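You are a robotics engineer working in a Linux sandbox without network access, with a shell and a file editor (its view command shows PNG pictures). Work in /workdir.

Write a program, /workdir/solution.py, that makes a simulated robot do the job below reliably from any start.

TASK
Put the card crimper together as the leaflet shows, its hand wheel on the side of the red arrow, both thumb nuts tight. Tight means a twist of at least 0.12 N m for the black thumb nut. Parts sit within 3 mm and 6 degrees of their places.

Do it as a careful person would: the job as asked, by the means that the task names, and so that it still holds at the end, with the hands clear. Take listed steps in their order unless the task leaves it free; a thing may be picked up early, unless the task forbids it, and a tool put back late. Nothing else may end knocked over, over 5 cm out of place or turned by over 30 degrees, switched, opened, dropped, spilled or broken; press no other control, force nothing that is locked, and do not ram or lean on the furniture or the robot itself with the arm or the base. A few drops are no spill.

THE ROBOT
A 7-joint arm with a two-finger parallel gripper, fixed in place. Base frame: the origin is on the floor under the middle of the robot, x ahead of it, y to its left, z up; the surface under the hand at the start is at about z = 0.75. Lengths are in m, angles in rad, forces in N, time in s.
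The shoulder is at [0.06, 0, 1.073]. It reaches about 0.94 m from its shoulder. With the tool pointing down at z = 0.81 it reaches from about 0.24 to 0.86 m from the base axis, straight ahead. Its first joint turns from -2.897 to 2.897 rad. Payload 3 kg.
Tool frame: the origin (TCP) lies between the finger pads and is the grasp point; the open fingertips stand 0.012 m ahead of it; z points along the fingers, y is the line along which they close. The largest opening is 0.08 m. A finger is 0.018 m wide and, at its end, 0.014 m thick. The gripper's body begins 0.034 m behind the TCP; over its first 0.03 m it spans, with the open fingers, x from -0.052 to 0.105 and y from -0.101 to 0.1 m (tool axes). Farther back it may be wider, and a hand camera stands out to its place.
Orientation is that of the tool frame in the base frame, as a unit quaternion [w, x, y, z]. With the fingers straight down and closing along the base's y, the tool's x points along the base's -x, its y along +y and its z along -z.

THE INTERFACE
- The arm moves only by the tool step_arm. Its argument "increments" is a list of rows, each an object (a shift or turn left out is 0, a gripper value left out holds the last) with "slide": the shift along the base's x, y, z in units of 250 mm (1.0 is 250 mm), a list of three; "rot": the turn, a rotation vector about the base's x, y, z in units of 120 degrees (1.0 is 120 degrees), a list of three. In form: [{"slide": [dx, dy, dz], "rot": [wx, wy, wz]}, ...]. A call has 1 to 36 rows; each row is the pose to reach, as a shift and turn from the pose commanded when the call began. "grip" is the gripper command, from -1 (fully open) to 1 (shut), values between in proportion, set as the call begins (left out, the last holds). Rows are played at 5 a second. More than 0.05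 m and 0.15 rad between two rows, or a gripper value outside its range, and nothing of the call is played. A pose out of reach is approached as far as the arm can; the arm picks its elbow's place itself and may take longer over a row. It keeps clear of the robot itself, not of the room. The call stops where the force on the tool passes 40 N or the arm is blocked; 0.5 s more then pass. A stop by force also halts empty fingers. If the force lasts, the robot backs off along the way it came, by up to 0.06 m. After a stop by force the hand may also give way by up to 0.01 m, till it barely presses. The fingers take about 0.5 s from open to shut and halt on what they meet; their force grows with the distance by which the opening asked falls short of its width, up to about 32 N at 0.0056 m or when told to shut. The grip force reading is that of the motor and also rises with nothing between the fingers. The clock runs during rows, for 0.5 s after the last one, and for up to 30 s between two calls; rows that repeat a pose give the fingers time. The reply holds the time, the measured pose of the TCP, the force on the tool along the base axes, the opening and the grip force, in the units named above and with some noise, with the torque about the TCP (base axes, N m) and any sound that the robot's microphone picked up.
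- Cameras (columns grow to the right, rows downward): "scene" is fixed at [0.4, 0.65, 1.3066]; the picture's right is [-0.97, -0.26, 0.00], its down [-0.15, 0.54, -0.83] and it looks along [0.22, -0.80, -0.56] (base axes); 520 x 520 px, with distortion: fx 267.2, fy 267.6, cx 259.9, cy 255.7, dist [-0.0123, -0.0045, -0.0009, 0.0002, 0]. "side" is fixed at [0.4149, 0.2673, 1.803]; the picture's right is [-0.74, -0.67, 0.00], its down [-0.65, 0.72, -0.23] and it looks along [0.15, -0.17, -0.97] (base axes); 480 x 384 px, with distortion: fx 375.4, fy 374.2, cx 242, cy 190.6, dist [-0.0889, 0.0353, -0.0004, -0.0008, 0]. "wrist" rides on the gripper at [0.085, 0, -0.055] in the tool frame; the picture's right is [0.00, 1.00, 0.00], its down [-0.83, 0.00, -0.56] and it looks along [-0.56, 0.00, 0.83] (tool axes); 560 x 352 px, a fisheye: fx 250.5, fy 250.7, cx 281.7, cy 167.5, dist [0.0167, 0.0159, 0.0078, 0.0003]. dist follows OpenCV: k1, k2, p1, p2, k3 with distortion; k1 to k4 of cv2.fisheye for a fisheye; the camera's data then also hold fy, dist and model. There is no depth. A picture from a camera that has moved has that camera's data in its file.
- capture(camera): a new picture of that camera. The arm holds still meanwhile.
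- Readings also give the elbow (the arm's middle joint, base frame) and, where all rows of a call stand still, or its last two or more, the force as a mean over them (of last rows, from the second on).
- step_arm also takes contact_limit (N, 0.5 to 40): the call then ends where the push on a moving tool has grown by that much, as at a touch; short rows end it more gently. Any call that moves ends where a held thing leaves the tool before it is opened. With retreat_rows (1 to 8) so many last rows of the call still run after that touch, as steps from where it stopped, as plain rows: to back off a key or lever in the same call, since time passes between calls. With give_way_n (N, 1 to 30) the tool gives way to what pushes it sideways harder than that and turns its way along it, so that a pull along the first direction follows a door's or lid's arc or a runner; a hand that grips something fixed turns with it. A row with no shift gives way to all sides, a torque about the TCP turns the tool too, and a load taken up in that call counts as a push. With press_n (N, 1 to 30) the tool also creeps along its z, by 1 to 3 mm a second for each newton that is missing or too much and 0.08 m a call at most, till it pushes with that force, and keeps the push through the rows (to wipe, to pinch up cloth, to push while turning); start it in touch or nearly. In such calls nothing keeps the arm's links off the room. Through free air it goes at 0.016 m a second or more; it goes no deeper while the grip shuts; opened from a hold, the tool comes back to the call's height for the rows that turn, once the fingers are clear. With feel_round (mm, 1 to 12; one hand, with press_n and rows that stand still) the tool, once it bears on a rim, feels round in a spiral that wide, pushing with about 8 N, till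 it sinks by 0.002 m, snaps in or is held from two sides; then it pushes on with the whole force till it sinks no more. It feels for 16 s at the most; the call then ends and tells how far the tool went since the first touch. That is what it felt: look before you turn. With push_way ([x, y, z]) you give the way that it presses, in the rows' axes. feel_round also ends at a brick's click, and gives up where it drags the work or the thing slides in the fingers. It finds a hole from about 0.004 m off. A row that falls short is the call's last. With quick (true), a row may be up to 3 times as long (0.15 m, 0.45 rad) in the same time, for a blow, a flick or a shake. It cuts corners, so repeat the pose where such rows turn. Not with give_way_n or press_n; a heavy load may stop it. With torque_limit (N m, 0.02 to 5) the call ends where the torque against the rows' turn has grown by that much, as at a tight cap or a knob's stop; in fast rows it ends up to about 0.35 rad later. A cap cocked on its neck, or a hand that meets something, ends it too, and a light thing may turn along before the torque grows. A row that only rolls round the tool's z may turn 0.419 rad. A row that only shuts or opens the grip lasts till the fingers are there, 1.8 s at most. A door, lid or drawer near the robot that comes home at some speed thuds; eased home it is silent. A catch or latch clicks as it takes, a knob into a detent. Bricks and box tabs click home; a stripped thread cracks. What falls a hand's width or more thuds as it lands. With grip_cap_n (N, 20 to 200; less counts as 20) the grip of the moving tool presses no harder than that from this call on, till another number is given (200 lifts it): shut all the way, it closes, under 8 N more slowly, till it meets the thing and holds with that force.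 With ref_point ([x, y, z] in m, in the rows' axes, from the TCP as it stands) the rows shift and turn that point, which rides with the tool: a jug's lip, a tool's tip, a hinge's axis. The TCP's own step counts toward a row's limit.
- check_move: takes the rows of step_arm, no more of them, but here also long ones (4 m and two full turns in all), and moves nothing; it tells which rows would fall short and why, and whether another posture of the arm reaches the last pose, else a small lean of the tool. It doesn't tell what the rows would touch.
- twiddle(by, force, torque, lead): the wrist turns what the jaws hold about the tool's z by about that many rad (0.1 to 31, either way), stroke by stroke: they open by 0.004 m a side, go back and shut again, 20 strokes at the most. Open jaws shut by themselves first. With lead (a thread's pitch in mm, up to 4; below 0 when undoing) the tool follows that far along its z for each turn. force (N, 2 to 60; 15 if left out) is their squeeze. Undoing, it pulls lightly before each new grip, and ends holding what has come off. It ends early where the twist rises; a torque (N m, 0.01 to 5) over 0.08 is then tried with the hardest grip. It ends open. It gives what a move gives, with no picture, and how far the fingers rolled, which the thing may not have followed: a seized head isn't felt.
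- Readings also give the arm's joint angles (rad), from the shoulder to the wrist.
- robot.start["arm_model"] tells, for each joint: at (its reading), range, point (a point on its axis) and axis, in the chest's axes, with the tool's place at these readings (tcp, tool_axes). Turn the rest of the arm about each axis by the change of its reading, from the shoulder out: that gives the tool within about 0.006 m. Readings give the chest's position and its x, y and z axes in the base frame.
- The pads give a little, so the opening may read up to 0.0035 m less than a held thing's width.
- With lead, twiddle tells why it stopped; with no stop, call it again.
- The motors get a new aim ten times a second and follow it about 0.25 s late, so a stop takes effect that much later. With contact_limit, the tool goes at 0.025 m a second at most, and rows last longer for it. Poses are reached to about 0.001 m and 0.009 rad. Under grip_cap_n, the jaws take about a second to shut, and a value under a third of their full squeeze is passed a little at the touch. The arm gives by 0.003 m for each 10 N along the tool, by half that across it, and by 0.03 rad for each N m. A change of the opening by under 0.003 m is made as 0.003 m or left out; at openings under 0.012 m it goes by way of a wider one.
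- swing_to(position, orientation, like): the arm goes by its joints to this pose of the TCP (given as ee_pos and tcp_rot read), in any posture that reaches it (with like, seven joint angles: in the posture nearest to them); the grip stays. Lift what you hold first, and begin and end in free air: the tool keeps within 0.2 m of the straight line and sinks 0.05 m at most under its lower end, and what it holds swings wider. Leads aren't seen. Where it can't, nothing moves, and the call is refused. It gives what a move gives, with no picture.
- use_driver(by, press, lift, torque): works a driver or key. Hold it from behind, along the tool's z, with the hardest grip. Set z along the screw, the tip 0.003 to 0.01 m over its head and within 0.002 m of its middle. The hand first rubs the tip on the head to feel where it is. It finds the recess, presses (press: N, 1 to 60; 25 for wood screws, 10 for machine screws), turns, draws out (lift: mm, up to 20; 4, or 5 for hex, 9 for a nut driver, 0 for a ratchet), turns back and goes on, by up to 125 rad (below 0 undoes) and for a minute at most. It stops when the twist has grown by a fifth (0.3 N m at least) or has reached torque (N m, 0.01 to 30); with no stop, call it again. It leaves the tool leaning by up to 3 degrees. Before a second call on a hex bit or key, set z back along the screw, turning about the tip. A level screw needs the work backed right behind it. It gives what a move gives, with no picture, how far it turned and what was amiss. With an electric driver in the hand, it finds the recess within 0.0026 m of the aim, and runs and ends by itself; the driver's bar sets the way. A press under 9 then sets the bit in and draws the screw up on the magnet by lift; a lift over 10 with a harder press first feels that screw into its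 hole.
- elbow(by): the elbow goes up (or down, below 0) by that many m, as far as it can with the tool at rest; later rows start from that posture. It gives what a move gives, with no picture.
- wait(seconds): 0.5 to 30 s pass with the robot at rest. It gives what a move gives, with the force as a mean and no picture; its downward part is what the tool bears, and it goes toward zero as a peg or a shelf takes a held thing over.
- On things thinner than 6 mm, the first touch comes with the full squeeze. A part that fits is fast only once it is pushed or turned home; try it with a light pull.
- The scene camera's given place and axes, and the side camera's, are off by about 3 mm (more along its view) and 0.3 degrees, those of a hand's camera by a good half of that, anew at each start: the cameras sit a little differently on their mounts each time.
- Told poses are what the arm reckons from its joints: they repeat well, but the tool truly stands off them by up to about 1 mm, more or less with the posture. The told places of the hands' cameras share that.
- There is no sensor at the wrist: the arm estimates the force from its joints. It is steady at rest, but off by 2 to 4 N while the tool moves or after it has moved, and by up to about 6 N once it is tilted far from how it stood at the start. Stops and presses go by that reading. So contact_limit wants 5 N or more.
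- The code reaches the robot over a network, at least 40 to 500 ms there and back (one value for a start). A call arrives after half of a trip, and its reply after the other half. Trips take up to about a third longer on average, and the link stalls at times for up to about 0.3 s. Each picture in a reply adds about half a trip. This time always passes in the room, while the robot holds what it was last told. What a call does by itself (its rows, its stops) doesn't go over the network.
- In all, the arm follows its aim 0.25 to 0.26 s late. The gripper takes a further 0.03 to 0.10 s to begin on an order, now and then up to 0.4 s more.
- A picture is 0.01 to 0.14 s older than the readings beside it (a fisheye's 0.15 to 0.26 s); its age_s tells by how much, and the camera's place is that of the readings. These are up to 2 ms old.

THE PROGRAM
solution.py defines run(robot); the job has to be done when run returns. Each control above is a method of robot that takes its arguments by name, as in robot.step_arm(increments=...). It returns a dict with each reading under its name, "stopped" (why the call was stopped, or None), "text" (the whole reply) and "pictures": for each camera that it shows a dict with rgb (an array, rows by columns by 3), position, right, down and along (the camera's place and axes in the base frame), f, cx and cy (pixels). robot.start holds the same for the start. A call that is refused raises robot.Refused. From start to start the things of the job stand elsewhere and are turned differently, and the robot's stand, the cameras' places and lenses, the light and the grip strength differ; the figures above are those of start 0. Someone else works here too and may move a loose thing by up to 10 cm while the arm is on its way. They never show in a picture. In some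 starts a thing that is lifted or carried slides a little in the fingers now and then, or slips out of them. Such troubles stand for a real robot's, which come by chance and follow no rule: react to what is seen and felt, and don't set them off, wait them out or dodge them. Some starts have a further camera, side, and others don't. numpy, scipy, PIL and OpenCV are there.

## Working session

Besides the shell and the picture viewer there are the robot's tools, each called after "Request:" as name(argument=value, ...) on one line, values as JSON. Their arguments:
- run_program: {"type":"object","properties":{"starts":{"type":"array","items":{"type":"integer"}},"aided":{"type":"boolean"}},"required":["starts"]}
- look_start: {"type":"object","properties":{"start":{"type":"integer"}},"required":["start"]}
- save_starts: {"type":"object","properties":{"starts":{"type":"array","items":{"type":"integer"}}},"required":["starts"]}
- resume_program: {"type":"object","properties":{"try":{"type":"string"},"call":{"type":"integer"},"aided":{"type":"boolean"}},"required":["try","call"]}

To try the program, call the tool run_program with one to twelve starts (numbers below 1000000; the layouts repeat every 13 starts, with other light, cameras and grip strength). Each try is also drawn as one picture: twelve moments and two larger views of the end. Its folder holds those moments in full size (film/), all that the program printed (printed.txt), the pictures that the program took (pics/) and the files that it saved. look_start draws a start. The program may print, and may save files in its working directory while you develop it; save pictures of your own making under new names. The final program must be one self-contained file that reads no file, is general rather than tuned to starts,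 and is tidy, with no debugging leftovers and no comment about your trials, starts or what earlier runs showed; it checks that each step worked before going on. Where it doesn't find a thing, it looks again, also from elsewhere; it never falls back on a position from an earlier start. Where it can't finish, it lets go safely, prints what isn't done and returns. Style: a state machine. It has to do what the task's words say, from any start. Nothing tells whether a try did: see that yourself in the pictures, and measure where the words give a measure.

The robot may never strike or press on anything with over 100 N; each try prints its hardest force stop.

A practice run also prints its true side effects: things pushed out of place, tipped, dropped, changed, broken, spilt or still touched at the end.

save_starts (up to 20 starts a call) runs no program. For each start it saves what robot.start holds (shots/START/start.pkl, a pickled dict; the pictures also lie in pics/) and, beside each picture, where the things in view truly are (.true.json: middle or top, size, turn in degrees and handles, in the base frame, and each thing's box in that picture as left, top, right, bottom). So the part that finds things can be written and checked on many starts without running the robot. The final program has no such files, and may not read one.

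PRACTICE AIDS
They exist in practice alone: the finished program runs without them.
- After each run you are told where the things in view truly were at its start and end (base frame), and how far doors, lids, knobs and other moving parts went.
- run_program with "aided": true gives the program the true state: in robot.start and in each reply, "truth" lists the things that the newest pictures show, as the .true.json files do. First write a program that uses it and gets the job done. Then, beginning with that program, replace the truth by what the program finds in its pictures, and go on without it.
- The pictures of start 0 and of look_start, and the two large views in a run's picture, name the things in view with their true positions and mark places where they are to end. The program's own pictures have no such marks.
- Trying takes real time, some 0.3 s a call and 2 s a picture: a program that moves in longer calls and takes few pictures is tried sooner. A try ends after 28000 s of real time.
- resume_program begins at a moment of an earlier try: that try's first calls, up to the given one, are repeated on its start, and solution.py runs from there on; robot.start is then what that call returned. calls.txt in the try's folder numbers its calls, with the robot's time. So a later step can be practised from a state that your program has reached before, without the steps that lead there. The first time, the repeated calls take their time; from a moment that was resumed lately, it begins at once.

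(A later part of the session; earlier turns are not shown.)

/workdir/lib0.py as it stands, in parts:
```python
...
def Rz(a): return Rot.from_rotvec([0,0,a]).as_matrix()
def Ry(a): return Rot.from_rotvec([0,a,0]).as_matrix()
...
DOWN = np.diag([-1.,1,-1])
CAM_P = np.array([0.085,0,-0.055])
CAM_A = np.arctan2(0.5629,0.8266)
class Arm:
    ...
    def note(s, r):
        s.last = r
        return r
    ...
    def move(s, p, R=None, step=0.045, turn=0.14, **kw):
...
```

Request:
run_program(starts=[4], aided=true)

```text
start 4: the program ran to its end; ended at 43 s after 42 calls; force stops 0; side effects: none; picture: runs/003_start4/film.png
truly, at the start (base frame, m): crimper frame middle [0.565, 0.007, 0.82], turned 169.0 degrees; hand wheel roller middle [0.8, 0.203, 0.771], turned -84.0 degrees; plain roller middle [0.564, 0.244, 0.773], turned 32.0 degrees; brass pressure block middle [0.703, -0.391, 0.765], turned -52.0 degrees; brass pressure block middle [0.61, -0.204, 0.773], turned 114.0 degrees; crimper bridge middle [0.71, -0.249, 0.771], turned -94.0 degrees; black thumb nut middle [0.596, -0.254, 0.766], turned -67.0 degrees; black thumb nut middle [0.616, -0.301, 0.766], turned 80.0 degrees; bridge board middle [0.67, -0.247, 0.758], turned -94.0 degrees; roller cradle middle [0.667, 0.216, 0.769], turned -90.0 degrees; crimper leaflet middle [0.917, -0.062, 0.883], turned -91.0 degrees
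truly, at the end (base frame, m): crimper frame middle [0.565, 0.007, 0.82], turned 169.0 degrees; hand wheel roller middle [0.8, 0.203, 0.771], turned -84.0 degrees; plain roller middle [0.564, 0.244, 0.773], turned 32.0 degrees; brass pressure block middle [0.703, -0.391, 0.765], turned -52.0 degrees; brass pressure block middle [0.61, -0.204, 0.773], turned 114.0 degrees; crimper bridge middle [0.71, -0.249, 0.771], turned -94.0 degrees; black thumb nut middle [0.596, -0.254, 0.766], turned -67.0 degrees; black thumb nut middle [0.616, -0.301, 0.766], turned 80.0 degrees; roller cradle middle [0.667, 0.216, 0.769], turned -90.0 degrees; teal t-shirt middle [0.675, 0.531, 0.782], its own corners (two of the hem, then the upper outer ends) [[0.754, 0.535, 0.751], [0.682, 0.527, 0.751], [0.626, 0.629, 0.751], [0.73, 0.454, 0.751]], the middle of its top edge [0.591, 0.554, 0.755], 20% lying open; crimper leaflet middle [0.917, -0.062, 0.883], turned -91.0 degrees
['Refused', 'start']
t: 1.0
ee_pos: [0.4999, 0.0006, 1.0505]
tcp_rot: [0.0, 0.0, 1.0, 0.001]
wrist_force: [1.0, -1.8, -1.2]
ft_torque: [0.05, -0.07, -0.16]
finger_gap: 0.08
gripper_force: 0.2
joint angles: [0.108, -0.302, -0.103, 2.452, -0.035, 0.99, 0.03]
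elbow: [0.0461, -0.0101, 1.3991]
joints allow a turn about the tool's z of: [2.094, -4.363]
chest position: [0.0, 0.0001, 1.073]
chest axes: [[1.0, 0.0, 0.0], [0.0, 1.0, -0.0001], [0.0, 0.0001, 1.0]]
dict_keys(['stopped', 'text', 't', 'ee_pos', 'tcp_rot', 'wrist_force', 'ft_torque', 'finger_gap', 'gripper_force', 'joint angles', 'elbow', "joints allow a turn about the tool's z of", 'chest position', 'chest axes', 'truth', 'pictures'])
dict_keys([])
look [ 0.746 -0.062  1.068] [0.7459, -0.062, 1.0674] [0.045, 0.265, -0.15, 1.847, 0.112, 0.677, -0.171]
taken
dict_keys(['stopped', 'text', 'taken', 'truth', 'pictures'])
look [0.875 0.08  1.023] [0.8752, 0.0798, 1.0234] [0.182, 0.754, -0.117, 1.189, 0.052, 0.843, 0.082]
look [ 0.875 -0.02   1.023] [0.8757, -0.019, 1.0229] [0.044, 0.738, -0.099, 1.215, 0.098, 0.831, -0.072]
look [ 0.875 -0.12   1.023] [0.8748, -0.1193, 1.0235] [-0.101, 0.775, -0.082, 1.148, 0.143, 0.866, -0.223]
look [ 0.875 -0.2    1.023] [0.8751, -0.1993, 1.0231] [-0.216, 0.864, -0.068, 0.993, 0.173, 0.939, -0.33]
look [ 0.832 -0.2    0.933] [0.8322, -0.1992, 0.9335] [-0.204, 0.859, -0.087, 1.173, 0.14, 0.932, -0.33]
look [ 0.832 -0.12   0.933] [0.8327, -0.1207, 0.9329] [-0.098, 0.791, -0.087, 1.295, 0.117, 0.873, -0.222]
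look [ 0.832 -0.02   0.933] [0.832, -0.0203, 0.9331] [0.037, 0.752, -0.086, 1.363, 0.082, 0.841, -0.07]
look [0.832 0.08  0.933] [0.8327, 0.0799, 0.9334] [0.168, 0.77, -0.084, 1.33, 0.047, 0.857, 0.084]
look [0.576 0.007 0.981] [0.5768, 0.0067, 0.9813] [0.157, 0.257, -0.154, 1.927, 0.035, 1.384, -0.016]
look [0.565 0.09  0.959] [0.5654, 0.09, 0.9583] [0.379, 0.075, -0.157, 2.285, -0.232, 0.841, 1.955]
look [ 0.64  -0.25   0.884] [0.6407, -0.2502, 0.8832] [-0.244, 0.607, -0.162, 1.667, -0.005, 1.107, -0.386]
look [0.663 0.22  0.931] [0.6633, 0.2199, 0.9305] [0.227, 0.569, 0.124, 1.592, 0.012, 1.218, 0.332]
```

```bash
cd /workdir; cat > mont.py <<'EOF'
import sys, cv2, numpy as np
def mont(files, out, cols=2, scale=1.0, crop=None):
    ims=[]
    for f in files:
        i=cv2.imread(f) if isinstance(f,str) else f
        if crop: i=i[crop[1]:crop[3],crop[0]:crop[2]]
        i=cv2.resize(i,None,fx=scale,fy=scale,interpolation=cv2.INTER_CUBIC)
        if isinstance(f,str): cv2.putText(i,f.split('/')[-1][:12],(4,14),0,0.45,(255,0,255),1)
        ims.append(i)
    h=max(i.shape[0] for i in ims); w=max(i.shape[1] for i in ims)
    rows=(len(ims)+cols-1)//cols
    M=np.zeros((h*rows,w*cols,3),np.uint8)
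    for k,i in enumerate(ims): M[k//cols*h:k//cols*h+i.shape[0],k%cols*w:k%cols*w+i.shape[1]]=i
    cv2.imwrite(out,M)
if __name__=='__main__':
    mont(sys.argv[4:], sys.argv[1], int(sys.argv[2]), float(sys.argv[3]))
EOF
ls runs/003_start4/pics; cd runs/003_start4/pics; F=($(ls *wrist.png)); python3 /workdir/mont.py /workdir/v/a.png 2 1.5 ${F[@]:1:4};  python3 /workdir/mont.py /workdir/v/b.png 2 1.5 ${F[@]:6:4}; python3 /workdir/mont.py /workdir/v/c.png 2 1.5 ${F[@]:10:4}
```

```text
000_scene.json
000_scene.png
000_side.json
000_side.png
000_wrist.json
000_wrist.png
004_wrist.json
004_wrist.png
008_wrist.json
008_wrist.png
011_wrist.json
011_wrist.png
015_wrist.json
015_wrist.png
018_wrist.json
018_wrist.png
022_wrist.json
022_wrist.png
025_wrist.json
025_wrist.png
029_wrist.json
029_wrist.png
032_wrist.json
032_wrist.png
037_wrist.json
037_wrist.png
041_wrist.json
041_wrist.png
044_wrist.json
044_wrist.png
049_wrist.json
049_wrist.png
```

View /workdir/v/a.png

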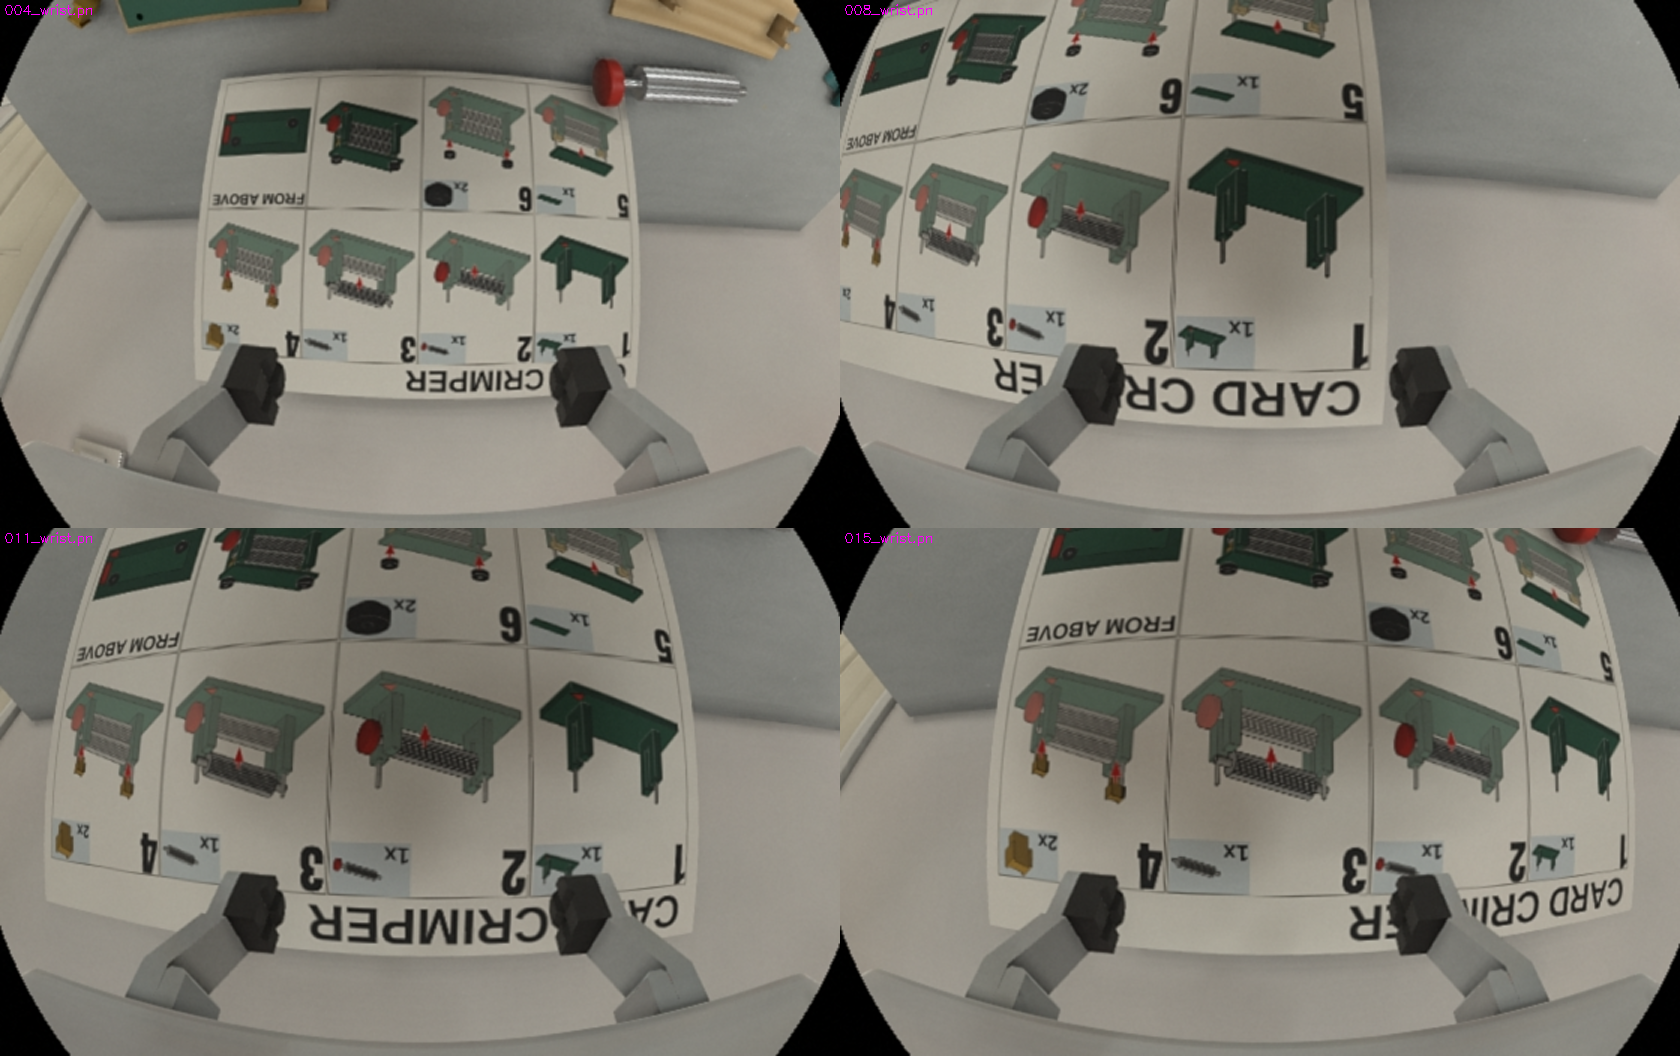

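View /workdir/v/b.png

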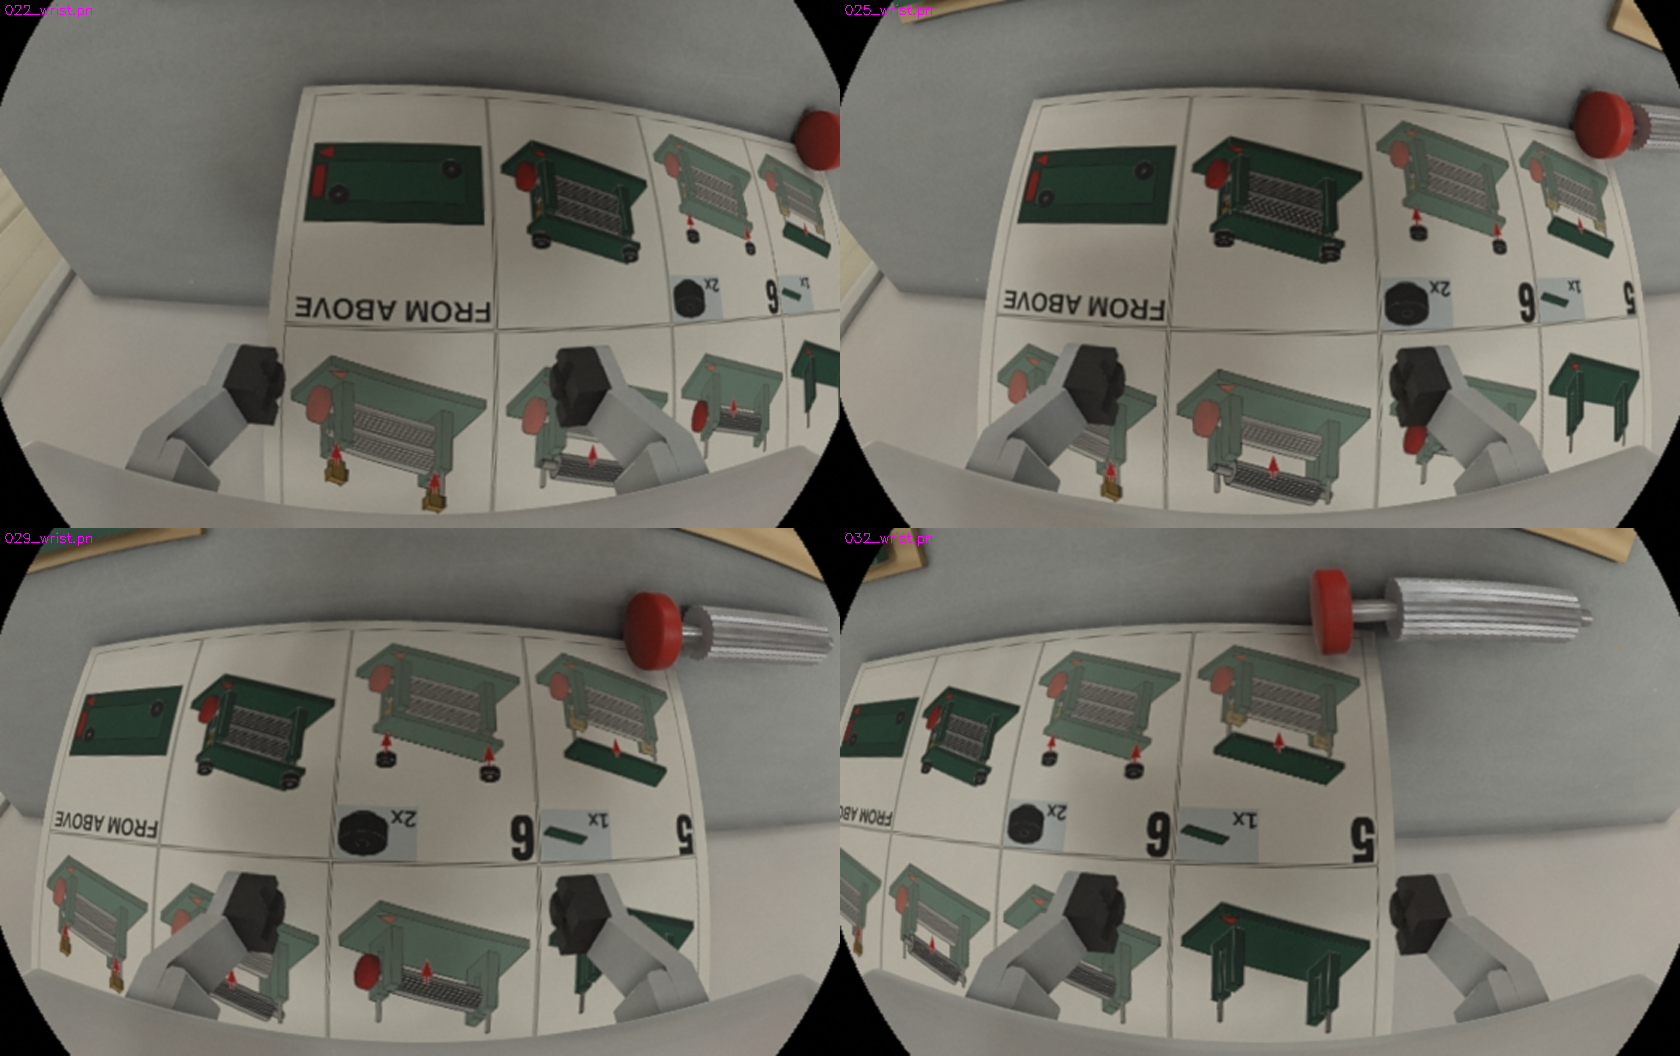

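View /workdir/v/c.png

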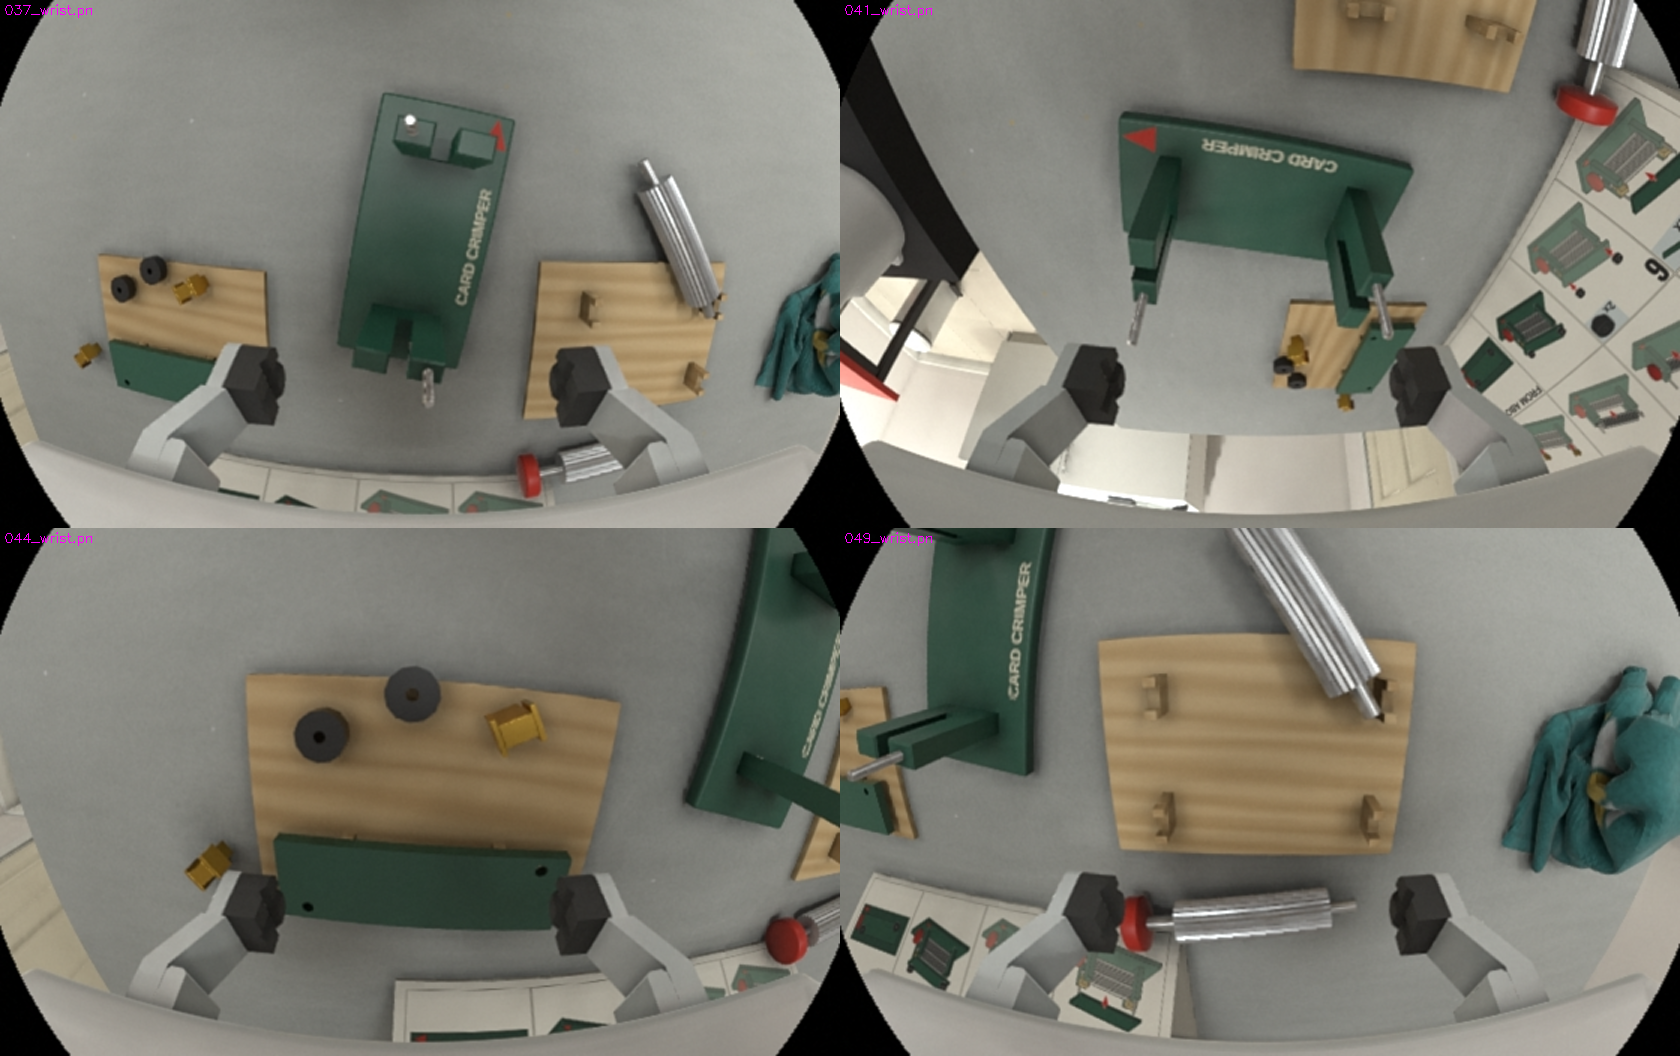

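```bash
cd /workdir; python3 -c "
import cv2, numpy as np
from mont import mont
P='runs/003_start4/pics/'
def c(n,x0,y0,x1,y1,s):
    i=cv2.imread(P+n+'_wrist.png')[y0:y1,x0:x1][::-1,::-1]
    i=np.clip((i/255.)**0.7*255*1.15,0,255).astype(np.uint8)
    return cv2.resize(i,None,fx=s,fy=s,interpolation=cv2.INTER_LANCZOS4)
mont([c('018',170,80,340,250,4.5),c('022',190,220,340,350,5),c('025',220,70,360,200,5),c('044',290,90,400,160,7)],'v/a.png')
"
```

```text
(no output)
```

View /workdir/v/a.png

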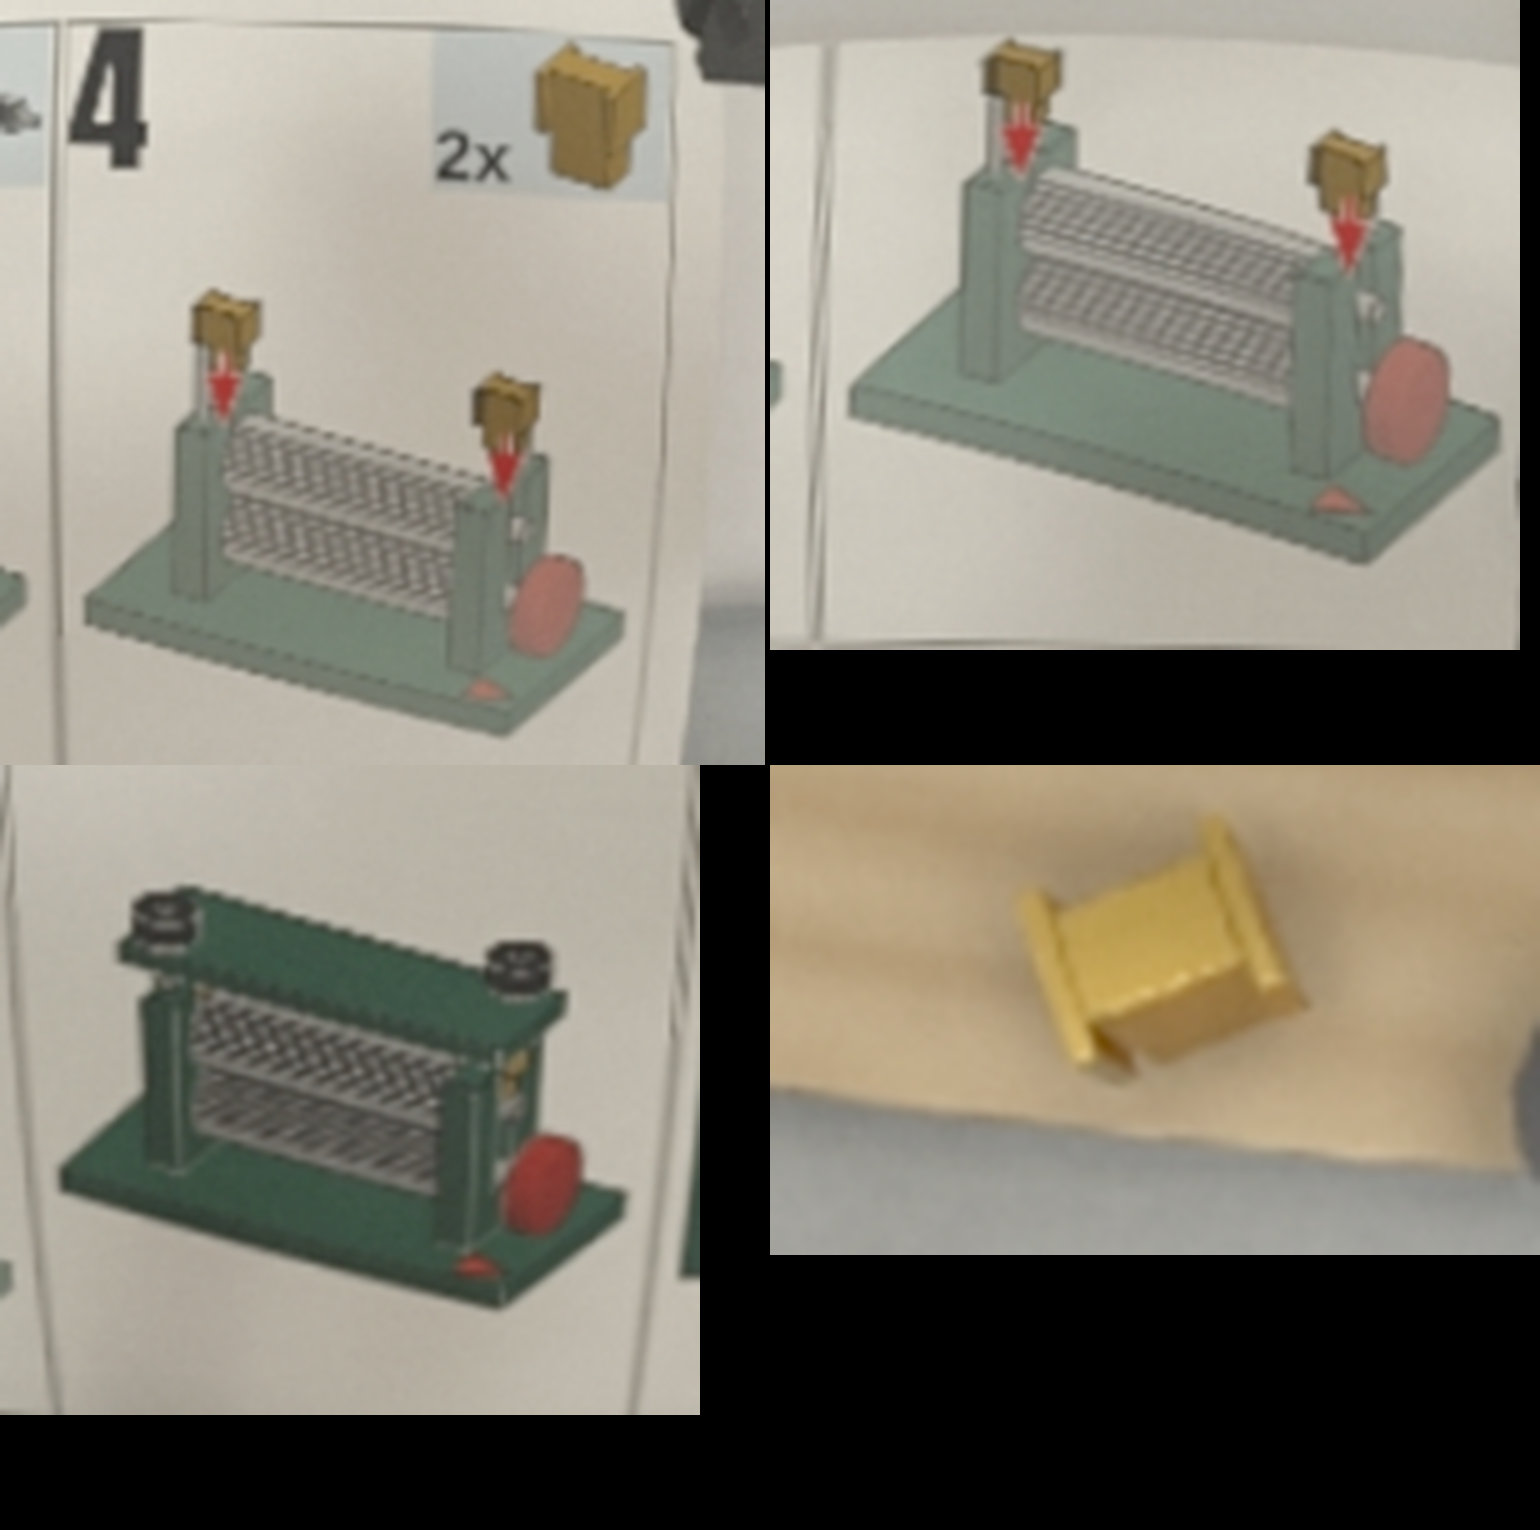

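Request:
look_start(start=3)

```text
t: 0.0
ee_pos: [0.3962, 0.0073, 1.0796]
tcp_rot: [0.0, 0.0, 1.0, 0.0]
wrist_force: [0.0, 0.0, 0.0]
ft_torque: [0.0, 0.0, 0.0]
finger_gap: 0.0801
gripper_force: 0.0
joint angles: [0.089, -0.684, -0.061, 2.681, -0.044, 1.145, 0.059]
elbow: [-0.075, -0.0169, 1.3699]
chest position: [-0.0001, -0.0001, 1.073]
chest axes: [[1.0, 0.0, 0.0], [0.0, 1.0, 0.0], [0.0, 0.0, 1.0]]
pictures: runs/004_start3/pics/000_scene.png, runs/004_start3/pics/000_wrist.png, runs/004_start3/pics/000_side.png
```

```bash
cd /workdir; cat >> lib0.py <<'EOF'
    def look2(s, target, dist, yaw, pitch, zmin=0.0):
        R = Rz(yaw) @ Ry(-(pitch - CAM_A)) @ DOWN
        along = Rz(yaw) @ np.array([np.sin(pitch), 0, -np.cos(pitch)])
        p = np.array(target) - dist*along - R @ CAM_P
        if p[2] < zmin: p = p - along*(zmin-p[2])/-along[2]
        s.move(p, R)
        s.note(s.r.wait(seconds=0.5))
        r = s.r.capture(camera='wrist')
        LOG.append(dict(pic=r['pictures']['wrist'], ee=s.last['ee_pos'], q=s.last['tcp_rot'], j=s.last['joint angles'], truth=r.get('truth')))
        print('look', np.round(p,3), s.last['ee_pos'], s.last['joint angles'])
        return r
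LOG=[]
def dump():
    pickle.dump(LOG, open('log.pkl','wb'))
def things(robot, name):
    return [t for t in robot.start['truth'] if t['name']==name]
EOF
cat lib0.py > solution.py; cat >> solution.py <<'EOF'

def run(robot):
    a = Arm(robot)
    D = np.radians
    print(robot.start['truth'])
    r = a.move([0.5,0.0,1.05])
    F = np.array([0.565,0.007,0.82])
    for yaw,pitch in [(-110,40),(-80,15),(-50,45),(-10,35),(30,20),(80,45),(80,15),(125,35),(170,30),(200,10)]:
        a.look2(F,0.22,D(yaw),D(pitch),0.93)
    a.move([0.55,0.0,1.0],Rz(D(80))@DOWN)
    ax = np.array([np.cos(D(169)),np.sin(D(169)),0])
    for sgn in (1,-1):
        U = F + sgn*0.07*ax + [0,0,0.04]
        for yaw,pitch in ([(170,20),(125,30),(80,30),(35,30),(-10,30),(-55,30),(-100,30)] if sgn==1 else [(-100,30),(-55,30),(-10,20),(35,30),(80,30),(125,30),(170,30)]):
            a.look2(U,0.13,D(yaw),D(pitch),0.915)
    a.move([0.55,0.0,1.0],Rz(D(40))@DOWN)
    a.move([0.55,-0.2,0.95],DOWN)
    B = np.array([0.61,-0.204,0.773])
    for yaw,pitch in [(-110,40),(-66,40),(-66,10),(-20,40),(24,40),(70,40),(114,40),(114,10)]:
        a.look2(B,0.13,D(yaw),D(pitch),0.81)
    a.move([0.6,-0.25,0.95],DOWN)
    B = np.array([0.71,-0.249,0.771])
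    for yaw,pitch in [(-90,30),(-45,40),(0,10),(0,45),(45,40),(90,30)]:
        a.look2(B,0.18,D(yaw),D(pitch),0.83)
    a.move([0.6,-0.25,1.0],DOWN)
    dump()
EOF
```

```text
(no output)
```

Request:
run_program(starts=[4], aided=true)

```text
start 4: the program ran to its end; ended at 137 s after 120 calls; force stops 0; side effects: none; picture: runs/005_start4/film.png
truly, at the start (base frame, m): crimper frame middle [0.565, 0.007, 0.82], turned 169.0 degrees; hand wheel roller middle [0.8, 0.203, 0.771], turned -84.0 degrees; plain roller middle [0.564, 0.244, 0.773], turned 32.0 degrees; brass pressure block middle [0.703, -0.391, 0.765], turned -52.0 degrees; brass pressure block middle [0.61, -0.204, 0.773], turned 114.0 degrees; crimper bridge middle [0.71, -0.249, 0.771], turned -94.0 degrees; black thumb nut middle [0.596, -0.254, 0.766], turned -67.0 degrees; black thumb nut middle [0.616, -0.301, 0.766], turned 80.0 degrees; bridge board middle [0.67, -0.247, 0.758], turned -94.0 degrees; roller cradle middle [0.667, 0.216, 0.769], turned -90.0 degrees; crimper leaflet middle [0.917, -0.062, 0.883], turned -91.0 degrees
truly, at the end (base frame, m): crimper frame middle [0.565, 0.007, 0.82], turned 169.0 degrees; hand wheel roller middle [0.8, 0.203, 0.771], turned -84.0 degrees; plain roller middle [0.564, 0.244, 0.773], turned 32.0 degrees; brass pressure block middle [0.703, -0.391, 0.765], turned -52.0 degrees; brass pressure block middle [0.61, -0.204, 0.773], turned 114.0 degrees; crimper bridge middle [0.71, -0.249, 0.771], turned -94.0 degrees; black thumb nut middle [0.596, -0.254, 0.766], turned -67.0 degrees; black thumb nut middle [0.616, -0.301, 0.766], turned 80.0 degrees; bridge board middle [0.67, -0.247, 0.758], turned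 -94.0 degrees; crimper leaflet middle [0.917, -0.062, 0.883], turned -91.0 degrees
.51  0.018 0.915] [0.5097, 0.0182, 0.9148] [-1.859, -0.014, 1.897, 2.503, 0.04, 0.71, 0.183]
look [0.504 0.009 0.915] [0.5044, 0.0093, 0.9148] [-1.868, 0.075, 1.864, 2.546, -0.017, 0.658, 0.972]
look [0.494 0.007 0.915] [0.4948, 0.0066, 0.915] [-2.053, 0.141, 2.026, 2.613, -0.098, 0.583, 1.805]
look [ 0.631 -0.02   0.915] [0.6316, -0.0198, 0.9154] [-2.306, -0.452, 2.224, 2.108, 0.6, 0.833, 1.288]
look [ 0.642 -0.018  0.915] [0.6418, -0.0171, 0.9153] [-2.395, -0.471, 2.307, 2.032, 0.52, 0.899, 0.571]
look [ 0.655 -0.01   0.915] [0.655, -0.0099, 0.9154] [-2.438, -0.639, 2.293, 1.789, 0.511, 1.222, -0.178]
look [0.645 0.001 0.915] [0.6454, 0.0019, 0.9152] [-2.381, -0.471, 2.349, 2.016, 0.374, 0.885, -0.848]
look [0.636 0.007 0.915] [0.6364, 0.0069, 0.9148] [-2.351, -0.417, 2.354, 2.093, 0.312, 0.789, -1.574]
look [0.626 0.005 0.915] [0.6264, 0.0044, 0.9154] [-2.353, -0.354, 2.367, 2.18, 0.291, 0.684, -2.354]
look [ 0.62  -0.004  0.915] [0.6208, -0.0037, 0.9151] [-2.395, -0.316, 2.393, 2.222, 0.34, 0.637, -3.203]
look [ 0.608 -0.21   0.826] [0.608, -0.2104, 0.8267] [-2.468, -0.937, 2.073, 2.005, 0.977, 0.867, 0.986]
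look [ 0.613 -0.21   0.826] [0.6125, -0.2099, 0.8267] [-2.546, -0.817, 2.189, 2.046, 0.93, 0.714, 0.225]
look [ 0.623 -0.234  0.816] [0.6237, -0.2335, 0.8158] [-2.855, -1.04, 2.164, 1.611, 1.038, 1.459, 0.138]
look [ 0.616 -0.206  0.826] [0.616, -0.2063, 0.8265] [-2.442, -0.962, 2.042, 2.028, 1.204, 0.869, -0.73]
look [ 0.616 -0.201  0.826] [0.6163, -0.2016, 0.8265] [-2.517, -0.874, 2.115, 2.023, 1.147, 0.866, -1.492]
look [ 0.612 -0.198  0.826] [0.6127, -0.198, 0.8262] [-2.609, -0.796, 2.203, 2.004, 1.011, 0.883, -2.227]
look [ 0.607 -0.198  0.826] [0.6078, -0.1979, 0.8266] [-2.604, -0.82, 2.18, 1.974, 0.941, 0.956, -2.943]
look [ 0.597 -0.174  0.816] [0.5975, -0.1745, 0.816] [-2.285, -0.918, 2.162, 2.22, 1.103, 0.353, -2.878]
look [ 0.71  -0.24   0.866] [0.71, -0.2395, 0.8652] [-2.662, -1.257, 1.868, 1.501, 1.267, 1.374, 0.635]
look [ 0.692 -0.231  0.863] [0.6918, -0.231, 0.8628] [-2.503, -1.236, 1.857, 1.707, 1.279, 1.159, -0.187]
look [ 0.734 -0.249  0.863] [0.7242, -0.2445, 0.8633] [-2.855, -1.463, 1.717, 1.042, 1.216, 1.733, -0.559]
look [ 0.676 -0.249  0.86 ] [0.6663, -0.2441, 0.8598] [-2.426, -1.316, 1.77, 1.908, 1.696, 1.208, -1.049]
look [ 0.692 -0.267  0.863] [0.6818, -0.2625, 0.8625] [-2.628, -1.316, 1.773, 1.662, 1.538, 1.443, -1.73]
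look [ 0.71  -0.258  0.866] [0.7, -0.2537, 0.8661] [-2.637, -1.382, 1.738, 1.51, 1.379, 1.468, -2.351]
```

```bash
cd /workdir; grep look runs/005_start4/printed.txt | head -16; ls runs/005_start4; cd runs/005_start4/pics; F=($(ls *wrist.png)); echo ${#F[@]}; python3 /workdir/mont.py /workdir/v/a.png 3 1 ${F[@]:1:12};  python3 /workdir/mont.py /workdir/v/b.png 3 1 ${F[@]:13:12}; python3 /workdir/mont.py /workdir/v/c.png 3 1 ${F[@]:25:14}
```

```text
look [0.583 0.055 0.942] [0.5828, 0.055, 0.9426] [0.618, 0.15, -0.496, 2.253, -0.023, 0.803, 2.061]
look [0.566 0.002 0.953] [0.5661, 0.0022, 0.9526] [0.394, 0.101, -0.483, 2.276, 0.476, 0.922, 0.993]
look [0.525 0.054 0.937] [0.5261, 0.0542, 0.9372] [0.504, -0.054, -0.37, 2.546, -0.328, 0.567, 1.279]
look [0.525 0.014 0.946] [0.5257, 0.0136, 0.9467] [0.494, -0.063, -0.468, 2.499, -0.045, 0.686, 0.237]
look [0.559 0.004 0.952] [0.56, 0.0036, 0.9526] [0.476, 0.143, -0.44, 2.196, -0.065, 1.037, -0.45]
look [ 0.554 -0.054  0.937] [0.5545, -0.0542, 0.9376] [0.293, 0.059, -0.44, 2.386, 0.323, 0.721, -1.785]
look [0.566 0.012 0.953] [0.5662, 0.0115, 0.9529] [0.469, 0.099, -0.363, 2.274, -0.37, 0.904, -1.038]
look [ 0.588 -0.026  0.946] [0.5883, -0.0265, 0.9468] [0.274, 0.124, -0.328, 2.269, 0.075, 0.761, -2.286]
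look [0.594 0.002 0.949] [0.5941, 0.0018, 0.9494] [0.25, 0.099, -0.244, 2.311, 0.019, 0.66, -2.971]
look [0.549 0.001 0.952] [0.5496, 0.0012, 0.952] [-1.782, 0.449, 1.614, 2.602, -0.864, 0.286, -2.936]
look [0.475 0.024 0.915] [0.475, 0.0241, 0.915] [-2.073, 0.307, 1.998, 2.759, -0.894, 0.389, -2.239]
look [0.488 0.032 0.915] [0.4886, 0.0317, 0.9148] [-1.948, 0.19, 1.993, 2.634, -0.428, 0.588, -1.777]
look [0.499 0.034 0.915] [0.4988, 0.0338, 0.9148] [-1.963, 0.086, 2.04, 2.573, -0.251, 0.639, -1.112]
look [0.507 0.028 0.915] [0.5079, 0.0282, 0.9147] [-1.916, 0.005, 1.988, 2.515, -0.07, 0.693, -0.482]
look [0.51  0.018 0.915] [0.5097, 0.0182, 0.9148] [-1.859, -0.014, 1.897, 2.503, 0.04, 0.71, 0.183]
look [0.504 0.009 0.915] [0.5044, 0.0093, 0.9148] [-1.868, 0.075, 1.864, 2.546, -0.017, 0.658, 0.972]
calls.txt
film
film.png
log.pkl
pics
printed.txt
solution.py
39
```

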